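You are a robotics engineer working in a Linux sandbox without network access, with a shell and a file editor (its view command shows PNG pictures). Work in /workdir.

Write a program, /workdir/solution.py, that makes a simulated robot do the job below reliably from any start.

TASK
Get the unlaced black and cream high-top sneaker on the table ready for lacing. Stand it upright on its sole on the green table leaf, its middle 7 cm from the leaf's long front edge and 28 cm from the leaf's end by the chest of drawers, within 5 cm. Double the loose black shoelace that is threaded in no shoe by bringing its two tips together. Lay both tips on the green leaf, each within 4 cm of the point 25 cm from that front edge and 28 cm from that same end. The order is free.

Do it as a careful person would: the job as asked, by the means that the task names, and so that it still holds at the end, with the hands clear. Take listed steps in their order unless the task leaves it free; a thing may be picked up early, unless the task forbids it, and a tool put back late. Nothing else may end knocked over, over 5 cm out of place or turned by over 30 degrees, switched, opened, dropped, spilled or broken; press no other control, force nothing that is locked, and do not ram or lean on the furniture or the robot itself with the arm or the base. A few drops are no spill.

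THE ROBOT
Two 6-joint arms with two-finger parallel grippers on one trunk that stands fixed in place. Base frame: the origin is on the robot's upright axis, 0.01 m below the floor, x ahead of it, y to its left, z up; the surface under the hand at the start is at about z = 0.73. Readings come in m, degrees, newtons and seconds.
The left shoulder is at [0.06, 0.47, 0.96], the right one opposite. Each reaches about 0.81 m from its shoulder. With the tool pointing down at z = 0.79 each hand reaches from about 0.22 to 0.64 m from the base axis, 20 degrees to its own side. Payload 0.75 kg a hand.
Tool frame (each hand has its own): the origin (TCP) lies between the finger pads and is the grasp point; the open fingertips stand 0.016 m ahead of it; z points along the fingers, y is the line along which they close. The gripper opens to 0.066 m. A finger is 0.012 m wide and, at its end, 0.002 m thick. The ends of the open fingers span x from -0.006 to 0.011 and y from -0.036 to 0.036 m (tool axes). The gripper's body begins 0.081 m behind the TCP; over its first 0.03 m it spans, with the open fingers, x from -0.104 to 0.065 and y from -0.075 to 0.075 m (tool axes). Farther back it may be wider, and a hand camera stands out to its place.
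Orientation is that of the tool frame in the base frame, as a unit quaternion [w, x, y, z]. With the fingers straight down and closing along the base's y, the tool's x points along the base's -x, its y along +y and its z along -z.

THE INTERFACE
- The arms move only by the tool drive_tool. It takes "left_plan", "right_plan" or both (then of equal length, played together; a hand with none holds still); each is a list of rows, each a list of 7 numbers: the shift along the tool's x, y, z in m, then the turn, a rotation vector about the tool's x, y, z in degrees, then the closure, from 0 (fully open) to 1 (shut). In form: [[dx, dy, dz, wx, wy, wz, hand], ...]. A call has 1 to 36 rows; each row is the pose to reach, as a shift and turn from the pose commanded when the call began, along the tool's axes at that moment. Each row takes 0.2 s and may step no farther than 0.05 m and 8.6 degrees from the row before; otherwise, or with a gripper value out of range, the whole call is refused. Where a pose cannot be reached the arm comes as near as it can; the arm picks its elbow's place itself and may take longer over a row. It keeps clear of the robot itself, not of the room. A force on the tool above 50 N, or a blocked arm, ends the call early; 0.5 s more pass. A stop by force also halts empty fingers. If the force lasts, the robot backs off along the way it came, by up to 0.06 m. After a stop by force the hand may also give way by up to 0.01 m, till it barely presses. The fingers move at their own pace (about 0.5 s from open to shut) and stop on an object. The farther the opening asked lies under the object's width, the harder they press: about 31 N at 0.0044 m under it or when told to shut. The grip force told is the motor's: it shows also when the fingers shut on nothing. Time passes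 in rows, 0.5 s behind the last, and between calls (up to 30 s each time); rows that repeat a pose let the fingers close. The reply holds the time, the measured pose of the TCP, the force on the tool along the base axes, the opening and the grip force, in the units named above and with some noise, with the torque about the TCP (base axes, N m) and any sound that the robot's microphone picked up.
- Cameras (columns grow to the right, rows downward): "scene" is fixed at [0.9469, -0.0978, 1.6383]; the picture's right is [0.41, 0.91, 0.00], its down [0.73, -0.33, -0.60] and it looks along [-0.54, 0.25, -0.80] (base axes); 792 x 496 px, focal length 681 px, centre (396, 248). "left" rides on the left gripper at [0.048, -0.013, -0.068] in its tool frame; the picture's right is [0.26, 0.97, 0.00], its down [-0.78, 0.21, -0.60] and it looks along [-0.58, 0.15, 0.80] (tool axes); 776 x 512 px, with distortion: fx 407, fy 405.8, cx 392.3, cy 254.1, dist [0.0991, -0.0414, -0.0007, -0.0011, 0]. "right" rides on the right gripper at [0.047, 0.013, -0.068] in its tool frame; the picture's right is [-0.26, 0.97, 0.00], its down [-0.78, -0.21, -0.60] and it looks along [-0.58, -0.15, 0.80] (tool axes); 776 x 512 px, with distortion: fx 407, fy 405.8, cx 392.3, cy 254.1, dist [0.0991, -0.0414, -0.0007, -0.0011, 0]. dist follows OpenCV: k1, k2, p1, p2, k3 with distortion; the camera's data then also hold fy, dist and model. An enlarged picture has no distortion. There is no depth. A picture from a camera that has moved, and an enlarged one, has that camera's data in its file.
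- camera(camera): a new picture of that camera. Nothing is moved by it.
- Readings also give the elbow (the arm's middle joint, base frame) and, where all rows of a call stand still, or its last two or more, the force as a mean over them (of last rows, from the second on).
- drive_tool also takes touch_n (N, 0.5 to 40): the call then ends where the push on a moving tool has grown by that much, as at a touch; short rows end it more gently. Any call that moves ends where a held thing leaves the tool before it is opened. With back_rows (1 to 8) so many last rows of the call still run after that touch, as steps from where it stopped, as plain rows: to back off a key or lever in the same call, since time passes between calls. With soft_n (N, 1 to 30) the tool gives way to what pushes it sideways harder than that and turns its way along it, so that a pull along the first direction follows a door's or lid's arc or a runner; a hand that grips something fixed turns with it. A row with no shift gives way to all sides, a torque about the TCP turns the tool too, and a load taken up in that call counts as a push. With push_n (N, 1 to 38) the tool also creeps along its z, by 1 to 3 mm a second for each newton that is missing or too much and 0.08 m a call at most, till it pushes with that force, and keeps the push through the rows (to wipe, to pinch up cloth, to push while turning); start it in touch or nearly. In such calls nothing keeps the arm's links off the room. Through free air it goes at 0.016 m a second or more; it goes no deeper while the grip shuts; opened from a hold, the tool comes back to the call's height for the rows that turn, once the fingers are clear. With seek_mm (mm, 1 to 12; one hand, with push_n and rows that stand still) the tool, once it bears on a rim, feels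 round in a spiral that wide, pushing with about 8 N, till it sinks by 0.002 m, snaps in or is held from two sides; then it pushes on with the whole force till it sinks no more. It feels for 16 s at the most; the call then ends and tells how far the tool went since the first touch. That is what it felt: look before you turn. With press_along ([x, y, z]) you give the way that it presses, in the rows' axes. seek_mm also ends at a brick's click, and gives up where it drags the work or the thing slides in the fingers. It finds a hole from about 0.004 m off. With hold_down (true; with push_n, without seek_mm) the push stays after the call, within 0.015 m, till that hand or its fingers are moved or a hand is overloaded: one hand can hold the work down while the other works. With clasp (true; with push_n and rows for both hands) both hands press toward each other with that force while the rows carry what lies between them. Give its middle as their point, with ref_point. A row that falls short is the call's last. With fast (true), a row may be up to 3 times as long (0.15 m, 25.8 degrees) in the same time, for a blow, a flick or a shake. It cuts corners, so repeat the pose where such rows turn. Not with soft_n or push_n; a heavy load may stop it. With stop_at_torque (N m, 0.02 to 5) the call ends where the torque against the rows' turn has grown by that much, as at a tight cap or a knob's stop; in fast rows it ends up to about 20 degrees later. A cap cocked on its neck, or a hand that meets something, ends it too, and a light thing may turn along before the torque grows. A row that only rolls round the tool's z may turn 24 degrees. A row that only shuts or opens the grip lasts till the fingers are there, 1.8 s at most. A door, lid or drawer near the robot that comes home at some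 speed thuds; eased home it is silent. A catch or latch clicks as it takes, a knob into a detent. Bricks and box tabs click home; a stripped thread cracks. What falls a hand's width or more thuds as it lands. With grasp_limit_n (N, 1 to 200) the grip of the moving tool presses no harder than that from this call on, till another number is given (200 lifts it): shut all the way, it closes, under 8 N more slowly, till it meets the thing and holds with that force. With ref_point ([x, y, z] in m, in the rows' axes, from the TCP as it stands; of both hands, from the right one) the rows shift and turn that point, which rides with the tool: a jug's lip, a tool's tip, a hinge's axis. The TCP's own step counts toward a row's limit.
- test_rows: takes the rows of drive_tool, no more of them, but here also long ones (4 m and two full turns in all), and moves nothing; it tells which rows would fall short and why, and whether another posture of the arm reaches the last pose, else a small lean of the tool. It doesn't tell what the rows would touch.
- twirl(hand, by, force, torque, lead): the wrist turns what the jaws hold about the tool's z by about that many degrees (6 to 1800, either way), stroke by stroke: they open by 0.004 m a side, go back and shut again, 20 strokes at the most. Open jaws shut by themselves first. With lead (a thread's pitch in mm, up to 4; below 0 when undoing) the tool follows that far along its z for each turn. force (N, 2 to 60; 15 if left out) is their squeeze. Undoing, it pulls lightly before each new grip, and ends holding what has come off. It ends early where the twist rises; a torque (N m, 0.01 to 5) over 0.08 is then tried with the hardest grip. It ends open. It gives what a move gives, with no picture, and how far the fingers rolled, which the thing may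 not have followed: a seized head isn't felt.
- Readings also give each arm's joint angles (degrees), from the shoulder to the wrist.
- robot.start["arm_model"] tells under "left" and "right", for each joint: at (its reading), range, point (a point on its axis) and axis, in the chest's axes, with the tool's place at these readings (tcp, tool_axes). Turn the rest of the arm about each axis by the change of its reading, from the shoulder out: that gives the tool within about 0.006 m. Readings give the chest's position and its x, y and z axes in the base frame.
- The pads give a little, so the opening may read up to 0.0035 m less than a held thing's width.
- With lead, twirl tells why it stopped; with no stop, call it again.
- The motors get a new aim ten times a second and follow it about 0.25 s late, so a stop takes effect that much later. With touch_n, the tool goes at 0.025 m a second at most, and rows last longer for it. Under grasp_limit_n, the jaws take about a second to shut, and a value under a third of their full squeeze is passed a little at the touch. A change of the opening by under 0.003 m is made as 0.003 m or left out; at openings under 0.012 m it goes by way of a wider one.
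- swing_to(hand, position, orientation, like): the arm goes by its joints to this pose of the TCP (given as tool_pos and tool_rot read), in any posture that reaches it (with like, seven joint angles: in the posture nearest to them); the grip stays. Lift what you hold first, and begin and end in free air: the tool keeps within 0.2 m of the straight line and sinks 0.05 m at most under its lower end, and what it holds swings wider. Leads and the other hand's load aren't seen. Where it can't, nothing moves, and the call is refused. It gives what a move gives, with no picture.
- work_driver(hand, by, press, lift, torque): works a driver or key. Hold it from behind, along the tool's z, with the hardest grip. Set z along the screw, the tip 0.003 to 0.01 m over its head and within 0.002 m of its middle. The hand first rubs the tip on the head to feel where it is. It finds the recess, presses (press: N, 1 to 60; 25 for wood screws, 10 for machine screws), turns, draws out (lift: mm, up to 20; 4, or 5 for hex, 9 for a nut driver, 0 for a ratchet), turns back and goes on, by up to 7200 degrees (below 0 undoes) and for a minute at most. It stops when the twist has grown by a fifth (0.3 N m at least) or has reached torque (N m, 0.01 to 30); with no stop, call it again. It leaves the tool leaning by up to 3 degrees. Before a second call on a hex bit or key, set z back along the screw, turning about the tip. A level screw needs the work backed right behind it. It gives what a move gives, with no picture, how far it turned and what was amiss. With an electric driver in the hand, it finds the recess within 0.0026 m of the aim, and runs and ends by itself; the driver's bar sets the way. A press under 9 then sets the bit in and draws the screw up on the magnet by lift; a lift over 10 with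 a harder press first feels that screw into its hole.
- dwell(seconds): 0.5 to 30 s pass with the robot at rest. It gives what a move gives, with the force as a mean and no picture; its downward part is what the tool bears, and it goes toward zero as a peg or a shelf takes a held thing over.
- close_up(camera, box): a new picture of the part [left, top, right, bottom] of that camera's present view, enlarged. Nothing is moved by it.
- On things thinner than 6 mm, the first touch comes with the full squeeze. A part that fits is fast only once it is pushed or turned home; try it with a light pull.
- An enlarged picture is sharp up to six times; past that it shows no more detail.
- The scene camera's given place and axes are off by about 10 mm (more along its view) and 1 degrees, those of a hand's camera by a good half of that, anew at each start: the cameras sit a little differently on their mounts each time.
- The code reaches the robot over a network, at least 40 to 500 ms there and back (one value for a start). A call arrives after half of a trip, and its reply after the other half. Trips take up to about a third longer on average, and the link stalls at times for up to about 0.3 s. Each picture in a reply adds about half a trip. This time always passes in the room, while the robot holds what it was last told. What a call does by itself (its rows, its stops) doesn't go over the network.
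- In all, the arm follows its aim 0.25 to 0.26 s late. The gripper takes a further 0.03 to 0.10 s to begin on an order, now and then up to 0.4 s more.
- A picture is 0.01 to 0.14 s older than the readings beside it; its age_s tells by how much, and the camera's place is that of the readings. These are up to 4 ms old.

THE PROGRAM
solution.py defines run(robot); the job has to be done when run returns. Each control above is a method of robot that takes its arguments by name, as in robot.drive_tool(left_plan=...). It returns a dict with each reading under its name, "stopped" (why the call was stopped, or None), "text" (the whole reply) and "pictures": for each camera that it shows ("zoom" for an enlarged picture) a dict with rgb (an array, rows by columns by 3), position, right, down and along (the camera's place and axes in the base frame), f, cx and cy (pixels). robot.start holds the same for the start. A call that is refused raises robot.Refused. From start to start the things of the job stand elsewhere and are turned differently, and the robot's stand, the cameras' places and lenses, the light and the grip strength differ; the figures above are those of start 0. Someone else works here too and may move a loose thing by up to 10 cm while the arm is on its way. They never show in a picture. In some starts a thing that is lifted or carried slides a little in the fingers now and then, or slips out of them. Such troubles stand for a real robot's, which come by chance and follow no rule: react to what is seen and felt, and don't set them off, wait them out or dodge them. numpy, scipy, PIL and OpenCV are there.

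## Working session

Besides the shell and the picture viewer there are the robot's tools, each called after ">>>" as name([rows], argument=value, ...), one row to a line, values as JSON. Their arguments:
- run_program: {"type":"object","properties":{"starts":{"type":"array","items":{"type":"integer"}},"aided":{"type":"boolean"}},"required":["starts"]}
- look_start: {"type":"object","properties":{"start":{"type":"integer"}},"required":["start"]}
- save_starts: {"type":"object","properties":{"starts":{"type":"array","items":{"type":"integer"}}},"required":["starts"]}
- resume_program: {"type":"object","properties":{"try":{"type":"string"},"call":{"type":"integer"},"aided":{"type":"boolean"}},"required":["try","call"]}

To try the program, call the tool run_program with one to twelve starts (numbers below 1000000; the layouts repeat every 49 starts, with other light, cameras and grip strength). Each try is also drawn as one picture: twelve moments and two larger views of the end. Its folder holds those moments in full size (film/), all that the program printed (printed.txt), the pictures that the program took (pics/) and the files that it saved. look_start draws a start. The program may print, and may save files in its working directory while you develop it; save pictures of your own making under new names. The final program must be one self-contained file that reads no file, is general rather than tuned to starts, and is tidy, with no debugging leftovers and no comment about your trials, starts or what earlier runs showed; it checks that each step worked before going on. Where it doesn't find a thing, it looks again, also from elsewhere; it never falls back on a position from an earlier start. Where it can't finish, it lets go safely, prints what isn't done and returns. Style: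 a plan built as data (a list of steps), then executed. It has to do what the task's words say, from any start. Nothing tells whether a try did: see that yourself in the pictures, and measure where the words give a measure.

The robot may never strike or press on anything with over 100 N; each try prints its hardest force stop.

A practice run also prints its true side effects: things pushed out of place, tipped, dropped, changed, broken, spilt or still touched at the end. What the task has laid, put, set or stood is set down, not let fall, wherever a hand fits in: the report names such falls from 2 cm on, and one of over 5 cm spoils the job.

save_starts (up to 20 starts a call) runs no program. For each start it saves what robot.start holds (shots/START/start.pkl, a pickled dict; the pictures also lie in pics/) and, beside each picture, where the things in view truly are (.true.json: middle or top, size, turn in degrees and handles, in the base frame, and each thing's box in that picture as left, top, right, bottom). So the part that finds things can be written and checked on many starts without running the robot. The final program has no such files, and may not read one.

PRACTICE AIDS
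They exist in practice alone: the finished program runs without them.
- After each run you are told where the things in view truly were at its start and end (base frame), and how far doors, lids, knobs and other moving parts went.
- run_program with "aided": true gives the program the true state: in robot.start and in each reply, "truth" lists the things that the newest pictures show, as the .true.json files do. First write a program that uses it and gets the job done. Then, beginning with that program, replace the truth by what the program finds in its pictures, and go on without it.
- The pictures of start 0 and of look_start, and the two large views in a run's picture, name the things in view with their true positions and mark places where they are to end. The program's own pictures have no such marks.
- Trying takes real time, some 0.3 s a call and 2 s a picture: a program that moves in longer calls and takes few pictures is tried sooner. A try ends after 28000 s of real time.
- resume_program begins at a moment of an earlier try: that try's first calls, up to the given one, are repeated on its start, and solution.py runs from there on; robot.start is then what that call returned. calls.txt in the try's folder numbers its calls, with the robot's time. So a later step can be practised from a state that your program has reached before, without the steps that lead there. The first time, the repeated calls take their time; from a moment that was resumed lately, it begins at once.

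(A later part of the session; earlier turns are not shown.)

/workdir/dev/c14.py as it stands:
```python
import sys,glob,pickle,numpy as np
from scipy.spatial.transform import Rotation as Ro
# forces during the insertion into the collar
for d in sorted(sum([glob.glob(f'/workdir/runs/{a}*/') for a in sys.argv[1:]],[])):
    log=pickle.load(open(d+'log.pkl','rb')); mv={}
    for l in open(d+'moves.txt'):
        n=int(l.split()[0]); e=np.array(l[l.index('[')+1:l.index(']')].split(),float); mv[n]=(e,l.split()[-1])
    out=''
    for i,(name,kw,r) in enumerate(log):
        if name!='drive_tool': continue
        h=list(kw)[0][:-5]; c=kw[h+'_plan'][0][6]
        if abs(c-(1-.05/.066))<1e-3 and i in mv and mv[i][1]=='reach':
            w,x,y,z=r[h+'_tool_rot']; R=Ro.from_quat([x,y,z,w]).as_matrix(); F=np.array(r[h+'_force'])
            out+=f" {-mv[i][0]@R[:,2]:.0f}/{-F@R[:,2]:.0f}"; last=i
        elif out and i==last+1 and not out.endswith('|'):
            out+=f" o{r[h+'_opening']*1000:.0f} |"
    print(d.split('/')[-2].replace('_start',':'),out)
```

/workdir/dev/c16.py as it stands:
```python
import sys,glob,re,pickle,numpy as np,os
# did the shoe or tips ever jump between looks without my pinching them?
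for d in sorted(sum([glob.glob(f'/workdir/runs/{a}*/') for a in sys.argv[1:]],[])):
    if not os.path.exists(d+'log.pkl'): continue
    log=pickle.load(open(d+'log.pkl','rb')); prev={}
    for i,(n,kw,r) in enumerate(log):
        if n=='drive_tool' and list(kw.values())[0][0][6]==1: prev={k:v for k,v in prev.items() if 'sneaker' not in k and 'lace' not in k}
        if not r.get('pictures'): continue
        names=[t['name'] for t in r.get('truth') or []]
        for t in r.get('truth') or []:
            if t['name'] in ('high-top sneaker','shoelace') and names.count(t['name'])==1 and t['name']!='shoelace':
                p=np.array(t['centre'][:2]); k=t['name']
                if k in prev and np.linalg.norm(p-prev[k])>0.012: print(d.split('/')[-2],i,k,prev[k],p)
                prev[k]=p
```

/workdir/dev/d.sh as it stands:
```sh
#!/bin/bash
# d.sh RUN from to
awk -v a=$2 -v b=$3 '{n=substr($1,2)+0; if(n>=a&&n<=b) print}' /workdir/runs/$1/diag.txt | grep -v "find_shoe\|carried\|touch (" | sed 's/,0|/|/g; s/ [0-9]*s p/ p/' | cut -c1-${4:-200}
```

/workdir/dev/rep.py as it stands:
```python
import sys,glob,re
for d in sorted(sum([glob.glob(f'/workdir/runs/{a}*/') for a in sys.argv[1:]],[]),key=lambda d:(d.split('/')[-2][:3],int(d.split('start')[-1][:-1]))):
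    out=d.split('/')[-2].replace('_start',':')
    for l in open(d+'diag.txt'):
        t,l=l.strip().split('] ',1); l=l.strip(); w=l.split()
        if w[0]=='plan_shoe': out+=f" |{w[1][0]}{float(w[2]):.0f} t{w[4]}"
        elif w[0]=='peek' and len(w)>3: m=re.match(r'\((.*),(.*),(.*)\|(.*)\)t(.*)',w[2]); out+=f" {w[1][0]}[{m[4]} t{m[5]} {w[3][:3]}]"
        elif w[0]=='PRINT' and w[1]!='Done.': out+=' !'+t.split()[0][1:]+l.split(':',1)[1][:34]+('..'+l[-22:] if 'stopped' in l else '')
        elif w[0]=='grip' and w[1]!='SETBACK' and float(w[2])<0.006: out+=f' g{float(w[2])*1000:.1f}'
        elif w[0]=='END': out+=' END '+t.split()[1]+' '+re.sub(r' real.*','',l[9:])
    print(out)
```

>>> run_program(starts=[37,1030,2011,3013,4053,5045,6026,7010,8040,9023,10006,11042], aided=true)

```text
start 37: the program ran to its end; ended at 389 s after 214 calls; force stops 0; side effects: none; picture: runs/030_start37/film.png
truly, at the start (base frame, m): high-top sneaker middle [0.574, -0.218, 0.789], turned -93.0 degrees; table front leaf top [0.402, 0.284, 0.713], turned -95.0 degrees; lace tip middle [0.521, 0.13, 0.714], turned 35.0 degrees; lace tip middle [0.467, -0.259, 0.714], turned 124.0 degrees; left-foot high-top tongue middle [0.574, -0.221, 0.802], turned to -0.6 degrees (shut -14.0, open 5.0); shoelace middle [0.659, 0.011, 0.715]; brass wire brush middle [0.686, 0.263, 0.717], turned 3.0 degrees; brass wire brush middle [0.684, 0.281, 0.726], turned 6.0 degrees; steel wire brush middle [0.687, 0.297, 0.717], turned 5.0 degrees; scrubbing brush middle [0.686, 0.323, 0.73], turned 4.0 degrees; toothbrush middle [0.668, 0.372, 0.752], turned 5.0 degrees; tin lid middle [0.785, -0.266, 0.728], turned -115.0 degrees; shoe wax tin middle [0.785, -0.266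, 0.721], turned -115.0 degrees; tin lid middle [0.772, -0.127, 0.718], turned -95.0 degrees
truly, at the end (base frame, m): high-top sneaker middle [0.307, -0.028, 0.789], turned -94.0 degrees; table front leaf top [0.402, 0.284, 0.713], turned -95.0 degrees; lace tip middle [0.487, -0.03, 0.714], turned 166.0 degrees; lace tip middle [0.483, -0.05, 0.717], turned -159.0 degrees
truly, parts that move: left-foot high-top tongue turns from -14 (shut) to 5 (open) degrees: -0.6 at the start, -2 to -0.6 on the way, -2 at the end
stand the sneaker at its place: a finger did not get into th
lay the other tip beside it: the aglet is not between the fi
Done.

start 1030: the program ran to its end; ended at 349 s after 176 calls; force stops 0; side effects: none; picture: runs/030_start1030/film.png
truly, at the start (base frame, m): high-top sneaker middle [0.56, -0.091, 0.792], turned 172.0 degrees; table front leaf top [0.407, 0.32, 0.717], turned -93.0 degrees; lace tip middle [0.469, 0.153, 0.718], turned -178.0 degrees; lace tip middle [0.43, -0.233, 0.718], turned 154.0 degrees; left-foot high-top tongue middle [0.556, -0.091, 0.805], turned to -0.6 degrees (shut -14.0, open 5.0); shoelace middle [0.694, 0.045, 0.718]; brass wire brush middle [0.689, 0.326, 0.73], turned 8.0 degrees; brass wire brush middle [0.691, 0.308, 0.721], turned 5.0 degrees; steel wire brush middle [0.692, 0.342, 0.721], turned 7.0 degrees; scrubbing brush middle [0.69, 0.369, 0.734], turned 6.0 degrees; toothbrush middle [0.67, 0.417, 0.755], turned 7.0 degrees
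truly, at the end (base frame, m): high-top sneaker middle [0.323, 0.013, 0.792], turned -93.0 degrees; table front leaf top [0.407, 0.32, 0.717], turned -93.0 degrees; lace tip middle [0.493, 0.001, 0.718], turned -138.0 degrees; lace tip middle [0.496, -0.013, 0.718], turned 64.0 degrees
truly, parts that move: left-foot high-top tongue turns from -14 (shut) to 5 (open) degrees: -0.6 at the start, -1.9 to -0.6 on the way, -1.9 at the end; small spray bottle trigger turns from 0 (shut) to 20 (open) degrees: -0 at the start, -0 to -0 on the way, -0 at the end
Done.

start 2011: the program ran to its end; ended at 341 s after 178 calls; force stops 0; side effects: none; picture: runs/030_start2011/film.png
truly, at the start (base frame, m): high-top sneaker middle [0.458, -0.106, 0.787], turned -179.0 degrees; table front leaf top [0.331, 0.332, 0.712], turned -92.0 degrees; lace tip middle [0.35, 0.246, 0.713], turned 179.0 degrees; lace tip middle [0.344, -0.248, 0.713], turned -170.0 degrees; left-foot high-top tongue middle [0.454, -0.106, 0.8], turned to -0.6 degrees (shut -14.0, open 5.0); shoelace middle [0.618, 0.056, 0.713]; brass wire brush middle [0.615, 0.323, 0.716], turned 6.0 degrees; brass wire brush middle [0.612, 0.341, 0.725], turned 8.0 degrees; steel wire brush middle [0.615, 0.357, 0.716], turned 7.0 degrees; scrubbing brush middle [0.613, 0.383, 0.729], turned 7.0 degrees; toothbrush middle [0.593, 0.431, 0.75], turned 7.0 degrees; shoe wax tin middle [0.725, 0.02, 0.72], turned -82.0 degrees; tin lid middle [0.718, -0.063, 0.717], turned -92.0 degrees
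truly, at the end (base frame, m): high-top sneaker middle [0.248, 0.02, 0.787], turned -89.0 degrees; table front leaf top [0.331, 0.332, 0.712], turned -92.0 degrees; lace tip middle [0.426, 0.02, 0.713], turned -119.0 degrees; lace tip middle [0.409, 0.009, 0.713], turned 110.0 degrees
truly, parts that move: left-foot high-top tongue turns from -14 (shut) to 5 (open) degrees: -0.6 at the start, -1.2 to -0.6 on the way, -1.2 at the end
Done.

start 3013: the program ran to its end; ended at 265 s after 146 calls; force stops 0; side effects: none; picture: runs/030_start3013/film.png
truly, at the start (base frame, m): high-top sneaker middle [0.562, -0.083, 0.803], turned 84.0 degrees; table front leaf top [0.352, 0.274, 0.728], turned -96.0 degrees; lace tip middle [0.435, 0.217, 0.729], turned -122.0 degrees; lace tip middle [0.425, -0.262, 0.729], turned -64.0 degrees; left-foot high-top tongue middle [0.563, -0.079, 0.816], turned to -0.6 degrees (shut -14.0, open 5.0)
truly, at the end (base frame, m): high-top sneaker middle [0.255, -0.037, 0.803], turned 79.0 degrees; table front leaf top [0.352, 0.274, 0.728], turned -96.0 degrees; lace tip middle [0.429, -0.044, 0.729], turned -63.0 degrees; lace tip middle [0.422, -0.052, 0.73], turned -107.0 degrees
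truly, parts that move: left-foot high-top tongue turns from -14 (shut) to 5 (open) degrees: -0.6 at the start, -1.6 to -0.6 on the way, -1.6 at the end
Done.

start 4053: the program ran to its end; ended at 320 s after 180 calls; force stops 0; side effects: none; picture: runs/030_start4053/film.png
truly, at the start (base frame, m): high-top sneaker middle [0.554, 0.085, 0.804], turned -126.0 degrees; table front leaf top [0.348, 0.38, 0.729], turned -89.0 degrees; lace tip middle [0.433, -0.096, 0.73], turned -150.0 degrees; left-foot high-top tongue middle [0.552, 0.082, 0.817], turned to -0.6 degrees (shut -14.0, open 5.0); brass wire brush middle [0.628, 0.402, 0.742], turned 11.0 degrees; brass wire brush middle [0.632, 0.384, 0.733], turned 9.0 degrees; scrubbing brush middle [0.627, 0.445, 0.746], turned 10.0 degrees; steel wire brush middle [0.63, 0.418, 0.733], turned 10.0 degrees; toothbrush middle [0.604, 0.491, 0.767], turned 10.0 degrees; plastic tub middle [0.629, 0.529, 0.751], turned -86.0 degrees; shoelace middle [0.664, 0.144, 0.73]; plastic tub middle [0.813, 0.426, 0.751], turned -84.0 degrees; shoe wax tin middle [0.755, 0.086, 0.737], turned -79.0 degrees; tin lid middle [0.777, -0.134, 0.743], turned -109.0 degrees; tin lid middle [0.752, 0.003, 0.734], turned -89.0 degrees; shoe wax tin middle [0.777, -0.134, 0.737], turned -109.0 degrees
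truly, at the end (base frame, m): high-top sneaker middle [0.282, 0.06, 0.804], turned 88.0 degrees; table front leaf top [0.348, 0.38, 0.729], turned -89.0 degrees; lace tip middle [0.437, 0.075, 0.73], turned -139.0 degrees; lace tip middle [0.454, 0.058, 0.73], turned 148.0 degrees; left-foot high-top tongue middle [0.282, 0.063, 0.816], turned to -1.4 degrees (shut -14.0, open 5.0)
truly, parts that move: left-foot high-top tongue turns from -14 (shut) to 5 (open) degrees: -0.6 at the start, -1.4 to -0.6 on the way, -1.4 at the end; carton lid turns from 0 (shut) to 150 (open) degrees: -0 at the start, -0 to -0 on the way, -0 at the end
Done.

start 5045: the program ran to its end; ended at 378 s after 203 calls; force stops 0; side effects: none; picture: runs/030_start5045/film.png
truly, at the start (base frame, m): high-top sneaker middle [0.564, -0.079, 0.791], turned 92.0 degrees; lace tip middle [0.434, 0.119, 0.717], turned 13.0 degrees; lace tip middle [0.36, -0.253, 0.717], turned 35.0 degrees; left-foot high-top tongue middle [0.564, -0.075, 0.804], turned to -0.6 degrees (shut -14.0, open 5.0); shoelace middle [0.613, -0.036, 0.717]; brass wire brush middle [0.625, 0.216, 0.72], turned 1.0 degrees; brass wire brush middle [0.624, 0.235, 0.729], turned 4.0 degrees; steel wire brush middle [0.628, 0.251, 0.72], turned 3.0 degrees; scrubbing brush middle [0.628, 0.277, 0.733], turned 2.0 degrees; toothbrush middle [0.611, 0.326, 0.754], turned 3.0 degrees; shoe wax tin middle [0.711, -0.095, 0.724], turned -87.0 degrees; tin lid middle [0.697, -0.176, 0.721], turned -97.0 degrees; plastic tub middle [0.641, 0.361, 0.738], turned -93.0 degrees
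truly, at the end (base frame, m): high-top sneaker middle [0.253, -0.076, 0.791], turned -91.0 degrees; table front leaf top [0.343, 0.248, 0.716], turned -97.0 degrees; lace tip middle [0.409, -0.075, 0.717], turned -29.0 degrees; lace tip middle [0.425, -0.078, 0.719], turned -45.0 degrees
truly, parts that move: left-foot high-top tongue turns from -14 (shut) to 5 (open) degrees: -0.6 at the start, -2.2 to -0.6 on the way, -2.2 at the end; small spray bottle trigger turns from 0 (shut) to 20 (open) degrees: -0 at the start, -0 to -0 on the way, -0 at the end
stand the sneaker at its place: a finger did not get into th
Done.

start 6026: the program ran to its end; ended at 326 s after 180 calls; force stops 0; side effects: none; picture: runs/030_start6026/film.png
truly, at the start (base frame, m): high-top sneaker middle [0.512, -0.043, 0.794], turned 176.0 degrees; table front leaf top [0.348, 0.325, 0.718], turned -88.0 degrees; lace tip middle [0.51, 0.149, 0.72], turned 134.0 degrees; lace tip middle [0.51, -0.162, 0.72], turned -1.0 degrees; left-foot high-top tongue middle [0.508, -0.043, 0.807], turned to -0.6 degrees (shut -14.0, open 5.0)
truly, at the end (base frame, m): high-top sneaker middle [0.281, 0.003, 0.794], turned -92.0 degrees; lace tip middle [0.459, 0.014, 0.72], turned -166.0 degrees; lace tip middle [0.464, 0.004, 0.72], turned -171.0 degrees
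truly, parts that move: left-foot high-top tongue turns from -14 (shut) to 5 (open) degrees: -0.6 at the start, -1.8 to -0.6 on the way, -1.8 at the end
Done.

start 7010: the program ran to its end; ended at 258 s after 137 calls; force stops 0; side effects: none; picture: runs/030_start7010/film.png
truly, at the start (base frame, m): high-top sneaker middle [0.477, -0.152, 0.797], turned 86.0 degrees; table front leaf top [0.315, 0.334, 0.722], turned -92.0 degrees; lace tip middle [0.373, 0.271, 0.723], turned 141.0 degrees; lace tip middle [0.326, -0.242, 0.723], turned 144.0 degrees; left-foot high-top tongue middle [0.477, -0.149, 0.81], turned to -0.6 degrees (shut -14.0, open 5.0); shoelace middle [0.392, -0.002, 0.715]; tin lid middle [0.725, -0.195, 0.736], turned -112.0 degrees; shoe wax tin middle [0.725, -0.195, 0.73], turned -112.0 degrees; tin lid middle [0.705, -0.058, 0.727], turned -92.0 degrees
truly, at the end (base frame, m): high-top sneaker middle [0.242, 0.024, 0.797], turned 87.0 degrees; table front leaf top [0.315, 0.334, 0.722], turned -92.0 degrees; lace tip middle [0.424, 0.014, 0.726], turned -125.0 degrees; lace tip middle [0.401, 0.004, 0.724], turned 81.0 degrees
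truly, parts that move: left-foot high-top tongue turns from -14 (shut) to 5 (open) degrees: -0.6 at the start, -1.5 to -0.6 on the way, -1.5 at the end
Done.

start 8040: the program ran to its end; ended at 254 s after 143 calls; force stops 0; side effects: none; picture: runs/030_start8040/film.png
truly, at the start (base frame, m): high-top sneaker middle [0.55, -0.131, 0.789], turned 93.0 degrees; table front leaf top [0.371, 0.324, 0.714], turned -94.0 degrees; lace tip middle [0.383, 0.232, 0.715], turned -63.0 degrees; lace tip middle [0.368, -0.252, 0.715], turned -53.0 degrees; left-foot high-top tongue middle [0.55, -0.127, 0.802], turned to -0.6 degrees (shut -14.0, open 5.0); shoelace middle [0.386, 0.04, 0.715]; tin lid middle [0.745, -0.083, 0.719], turned -94.0 degrees; tin lid middle [0.759, -0.221, 0.728], turned -114.0 degrees
truly, at the end (base frame, m): high-top sneaker middle [0.257, 0.011, 0.789], turned 80.0 degrees; table front leaf top [0.371, 0.324, 0.714], turned -94.0 degrees; lace tip middle [0.454, 0.006, 0.717], turned -63.0 degrees; lace tip middle [0.428, -0.004, 0.717], turned 47.0 degrees
truly, parts that move: left-foot high-top tongue turns from -14 (shut) to 5 (open) degrees: -0.6 at the start, -2 to -0.6 on the way, -2 at the end; small spray bottle trigger turns from 0 (shut) to 20 (open) degrees: -0 at the start, -0 to -0 on the way, -0 at the end
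Done.

start 9023: the program ran to its end; ended at 294 s after 174 calls; force stops 0; side effects: none; picture: runs/030_start9023/film.png
truly, at the start (base frame, m): high-top sneaker middle [0.599, -0.115, 0.79], turned -117.0 degrees; table front leaf top [0.418, 0.347, 0.715], turned -95.0 degrees; lace tip middle [0.454, 0.263, 0.716], turned 89.0 degrees; lace tip middle [0.418, -0.204, 0.716], turned -169.0 degrees; left-foot high-top tongue middle [0.597, -0.118, 0.803], turned to -0.6 degrees (shut -14.0, open 5.0); shoelace middle [0.668, 0.09, 0.716]
truly, at the end (base frame, m): high-top sneaker middle [0.31, 0.04, 0.79], turned -101.0 degrees; table front leaf top [0.418, 0.347, 0.715], turned -95.0 degrees; lace tip middle [0.497, 0.028, 0.716], turned -164.0 degrees; lace tip middle [0.505, 0.013, 0.716], turned 45.0 degrees
truly, parts that move: left-foot high-top tongue turns from -14 (shut) to 5 (open) degrees: -0.6 at the start, -2.3 to -0.6 on the way, -2.3 at the end
Done.

start 10006: the program ran to its end; ended at 328 s after 171 calls; force stops 0; side effects: none; picture: runs/030_start10006/film.png
truly, at the start (base frame, m): high-top sneaker middle [0.521, -0.06, 0.789], turned -98.0 degrees; table front leaf top [0.311, 0.351, 0.713], turned -89.0 degrees; lace tip middle [0.421, 0.285, 0.715], turned -36.0 degrees; lace tip middle [0.38, -0.173, 0.715], turned -172.0 degrees; left-foot high-top tongue middle [0.52, -0.064, 0.802], turned to -0.6 degrees (shut -14.0, open 5.0); shoelace middle [0.611, 0.144, 0.715]; brass wire brush middle [0.595, 0.36, 0.718], turned 9.0 degrees; brass wire brush middle [0.591, 0.378, 0.727], turned 12.0 degrees; steel wire brush middle [0.593, 0.394, 0.718],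 turned 11.0 degrees; scrubbing brush middle [0.59, 0.42, 0.731], turned 10.0 degrees; toothbrush middle [0.566, 0.466, 0.752], turned 11.0 degrees; shoe wax tin middle [0.724, 0.064, 0.722], turned -79.0 degrees; plastic tub middle [0.59, 0.505, 0.736], turned -85.0 degrees
truly, at the end (base frame, m): high-top sneaker middle [0.248, 0.022, 0.789], turned 98.0 degrees; table front leaf top [0.311, 0.351, 0.713], turned -89.0 degrees; lace tip middle [0.412, 0.04, 0.715], turned -33.0 degrees; lace tip middle [0.425, 0.031, 0.715], turned 106.0 degrees
truly, parts that move: left-foot high-top tongue turns from -14 (shut) to 5 (open) degrees: -0.6 at the start, -1.8 to -0.6 on the way, -1.8 at the end
Done.

start 11042: the program ran to its end; ended at 337 s after 171 calls; force stops 0; side effects: none; picture: runs/030_start11042/film.png
truly, at the start (base frame, m): high-top sneaker middle [0.603, 0.145, 0.8], turned 128.0 degrees; table front leaf top [0.192, 0.198, 0.725], turned -48.0 degrees; lace tip middle [0.54, -0.077, 0.726], turned -51.0 degrees; bottle cap middle [0.495, 0.729, 0.856], turned -58.0 degrees; spray button middle [0.54, 0.669, 0.884], slid to -0.0 (shut 0.0, open 0.006); shoe cleaner bottle middle [0.495, 0.729, 0.791], turned -58.0 degrees; plastic tub middle [0.426, 0.626, 0.747], turned -46.0 degrees; lace tip middle [0.447, 0.781, 0.726], turned -113.0 degrees; freshener spray bottle middle [0.54, 0.669, 0.798], turned -63.0 degrees; shoelace middle [0.106, 0.764, 0.751]; microfibre cloth middle [0.098, 0.747, 0.726], its own corners [[-0.125, 0.766, 0.723], [0.097, 0.518, 0.727], [0.326, 0.729, 0.727], [0.095, 0.979, 0.726]], 97% lying open; plastic tub middle [0.305, 0.496, 0.747], turned -45.0 degrees; sneaker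 middle [0.093, 0.83, 0.774], turned -100.0 degrees; toothbrush middle [0.311, 0.451, 0.763], turned 52.0 degrees; tied lace loop middle [0.281, 1.031, 0.802]; carton lid middle [0.641, 0.596, 0.936], turned to -0.0 degrees (shut 0.0, open 150.0)
truly, at the end (base frame, m): high-top sneaker middle [0.352, -0.085, 0.8], turned 132.0 degrees; table front leaf top [0.192, 0.198, 0.725], turned -48.0 degrees; lace tip middle [0.475, 0.035, 0.726], turned 38.0 degrees; lace tip middle [0.492, 0.031, 0.726], turned -139.0 degrees; toothbrush middle [0.311, 0.451, 0.763], turned 52.0 degrees; scrubbing brush middle [0.359, 0.431, 0.742], turned 51.0 degrees; brass wire brush middle [0.388, 0.4, 0.738], turned 52.0 degrees; steel wire brush middle [0.379, 0.413, 0.729], turned 51.0 degrees; brass wire brush middle [0.403, 0.389, 0.729], turned 50.0 degrees; plastic tub middle [0.305, 0.496, 0.747], turned -45.0 degrees; left-foot high-top tongue middle [0.35, -0.083, 0.812], turned to -1.4 degrees (shut -14.0, open 5.0); carton lid middle [0.641, 0.596, 0.936], turned to -0.0 degrees (shut 0.0, open 150.0)
truly, parts that move: spray button slides from 0 (shut) to 6 (open) mm: -0 at the start, -0 to -0 on the way, -0 at the end; carton lid turns from 0 (shut) to 150 (open) degrees: -0 at the start, -0 to -0 on the way, -0 at the end; left-foot high-top tongue turns from -14 (shut) to 5 (open) degrees: -0.6 at the start, -2.1 to 3.2 on the way, -1.4 at the end
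Done.
```

```bash
cd /workdir/dev; python3 rep.py 030; python3 c16.py 030; python3 c14.py 030; ./d.sh 030_start37 0 400 150 | grep -B6 -A3 "PRINT [sl]"; ./d.sh 030_start5045 0 400 150 | grep -B3 -A3 "PRINT [sl]"
```

```text
030:37 |r8 t19 !21 a finger did not get into the sne |r9 t7 p[-82 t4 o10] f[-81 t7 o10] f[-53 t8 o10] |l0 t5 p[-52 t4 o26] c[-89 t6 o23] g1.7 g0.0 !160 the aglet is not between the fing g1.7 END 388s (83,278,76|-89)t0 tips (262,292,1|171) (260,272,4|-154)
030:1030 |r12 t30 p[175 t1 o16] f[171 t4 o15] f[-164 t5 o14] |l1 t5 p[-166 t4 o27] c[-87 t5 o23] g1.7 g1.7 END 348s (82,287,75|-90)t0 tips (253,283,1|-135) (256,270,1|67)
030:2011 |r7 t13 p[-178 t0 o14] f[178 t5 o13] f[-163 t0 o13] |l2 t8 p[-162 t0 o11] c[-87 t5 o11] g1.5 g1.7 END 340s (78,283,75|-87)t0 tips (256,289,1|-117) (239,277,1|112)
030:3013 |r3 t12 p[88 t1 o31] c[86 t6 o26] g1.8 g1.7 END 264s (86,278,75|85)t0 tips (260,289,1|-57) (254,281,2|-101)
030:4053 |l10 t18 p[-128 t0 o16] f[-126 t1 o15] f[-150 t3 o15] |r3 t8 p[-151 t1 o10] c[85 t4 o9.] g2.0 g1.8 END 320s (78,279,75|87)t0 tips (234,291,1|-140) (250,274,1|147)
030:5045 |r6 t18 !27 a finger did not get into the sne |r7 t8 p[96 t1 o15] f[91 t3 o11] f[119 t5 o11] |l5 t5 p[122 t1 o25] c[-85 t2 o23] g1.9 g2.4 END 378s (100,265,75|-84)t0 tips (255,285,1|-22) (271,284,3|-38)
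030:6026 |r11 t36 p[167 t1 o16] f[167 t1 o16] f[-173 t1 o16] |l1 t5 p[-180 t0 o23] c[-96 t5 o20] g1.7 g1.9 END 326s (72,278,76|-94)t0 tips (250,283,2|-168) (255,273,2|-173)
030:7010 |r1 t5 p[83 t0 o28] c[88 t1 o27] g1.7 g1.7 END 257s (88,285,75|89)t0 tips (270,281,4|-123) (247,271,2|83)
030:8040 |r2 t13 p[97 t2 o30] c[83 t3 o29] g1.8 g1.8 END 254s (58,277,75|84)t0 tips (255,286,3|-59) (230,274,3|51)
030:9023 |r18 t48 p[-98 t1 o17] f[-98 t0 o17] f[-78 t1 o17] |l0 t5 p[-80 t2 o27] c[-94 t2 o27] g1.7 g1.7 END 294s (69,282,75|-96)t0 tips (257,287,1|-159) (266,272,1|50)
030:10006 |l8 t18 p[-100 t1 o28] f[-100 t1 o28] f[-112 t2 o27] |r4 t8 p[-105 t1 o12] c[96 t7 o13] g1.8 g1.8 END 328s (81,270,76|97)t0 tips (246,285,2|-34) (258,276,2|105)
030:11042 |l14 t36 p[80 t0 o16] f[71 t11 o14] f[45 t12 o14] |r1 t5 p[37 t2 o22] c[88 t6 o19] g1.7 g1.5 END 337s (80,280,75|90)t0 tips (251,287,1|-4) (261,273,1|179)
030:10006  2/8 -0/9 0/9 -0/10 3/10 o28 | 0/0 -1/5 1/5 0/5 1/5 o12 |
030:1030  3/12 0/2 -0/13 -0/14 0/14 -0/15 o17 | -0/6 -2/5 -0/5 1/7 0/5 o28 |
030:11042  1/16 -1/17 -2/18 -0/21 1/15 o17 | -1/6 1/5 -2/6 1/6 2/8 o22 |
030:2011  2/5 1/6 0/6 -4/4 3/4 o14 | 1/5 -1/5 1/6 -1/5 -0/1 o12 |
030:3013  3/4 0/5 2/6 3/9 4/11 o32 |
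030:37  -3/-4 7/5 o66 | 0/5 -2/4 1/5 1/6 -2/5 o11 | 1/6 0/7 0/6 3/8 1/9 o26 |
030:4053  1/4 -0/4 -4/5 3/5 2/5 o16 | 0/5 0/6 -1/6 1/5 -0/5 o11 |
030:5045  1/6 2/7 0/9 6/11 5/12 8/18 o65 | 2/3 3/2 -5/7 0/5 1/6 o15 | 2/5 -0/5 0/4 1/6 1/8 o25 |
030:6026  3/12 0/12 -1/13 1/13 0/14 o16 | 2/2 -1/6 1/7 0/8 1/5 o23 |
030:7010  3/6 -1/5 1/5 1/7 -0/7 o28 |
030:8040  2/5 -1/5 0/5 4/8 5/12 -0/9 o30 |
030:9023  1/18 -1/18 -1/20 0/21 -1/22 o18 | -0/7 0/5 0/7 1/8 1/8 o27 |
[14 p4] stock shoe (362,109|-89) true (365,112,76|-88)t0 leads (260,60|127)1.0 (279,449|41)0.9 true (282,454,1|40)t4 (262,62,1|129)t3
[14 p4] plan_shoe right 7.6 (325,194,122|90) 19 -> (94,363,122|118) 19
[21 p6] PRINT stand the sneaker at its place: a finger did not get into the sneaker
[35 p10] stock shoe (362,109|-88) true (365,112,76|-88)t0 leads (279,449|42)1.0 (259,61|129)0.6 true (282,454,1|40)t4 (262,62,1|129)t3
[35 p10] plan_shoe right 8.9 (328,194,122|-88) 7 -> (97,368,122|-60) 7
[49 p12] grip right 0.0109 (326,200,117|-91) [ 8.  5. 10.]
--
[146 p24]   tips (259,290|171)0.86/32 true (262,292,1|171)t3 (262,62,1|129)t3
[146 p24] sorted goal (250,289|161) laid (259,290|171) leads (259,62|128)
[146 p24] plan_tip right 0.2 (262,58,16|128) 0 -> (260,269,17|-128) 12
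[151 p25]   tips (258,62|127)0.76/22 true (262,292,1|171)t3 (262,62,1|129)t3
[151 p25] plan_tip right 0.2 (261,58,16|127) 0 -> (260,268,17|-133) 12
[160 p25] grip right 0.0 (267,59,18|126) [ 4.  2. 10.]
[160 p25] PRINT lay the other tip beside it: the aglet is not between the fingers
[163 p25] plan_tip right 0.2 (261,58,16|127) 0 -> (260,268,17|-133) 12
[165 p26]   tips (289,70|128)0.56/21 true (262,292,1|171)t3 (293,70,1|127)t2
[165 p26] plan_tip right 5.2 (292,66,16|128) 0 -> (260,271,17|-160) 12
[14 p4] stock shoe (410,299|99) true (409,300,75|99)t0 leads (254,482|18)1.0 (225,102|41)0.6 true (256,481,1|20)t6 (228,102,1|42)t4
[14 p4] plan_shoe right 6.5 (437,179,113|8) 18 -> (105,158,113|3) 18
[27 p6] PRINT stand the sneaker at its place: a finger did not get into the sneaker
[44 p10] stock shoe (409,299|97) true (408,299,76|96)t1 leads (256,479|20)1.4 (225,102|41)0.7 true (256,481,1|20)t6 (228,102,1|42)t3
[44 p10] plan_shoe right 7.1 (386,215,122|97) 8 -> (168,378,122|125) 8
[56 p12] grip right 0.0151 (392,209,121|98) [-11.  -7.   6.]
```

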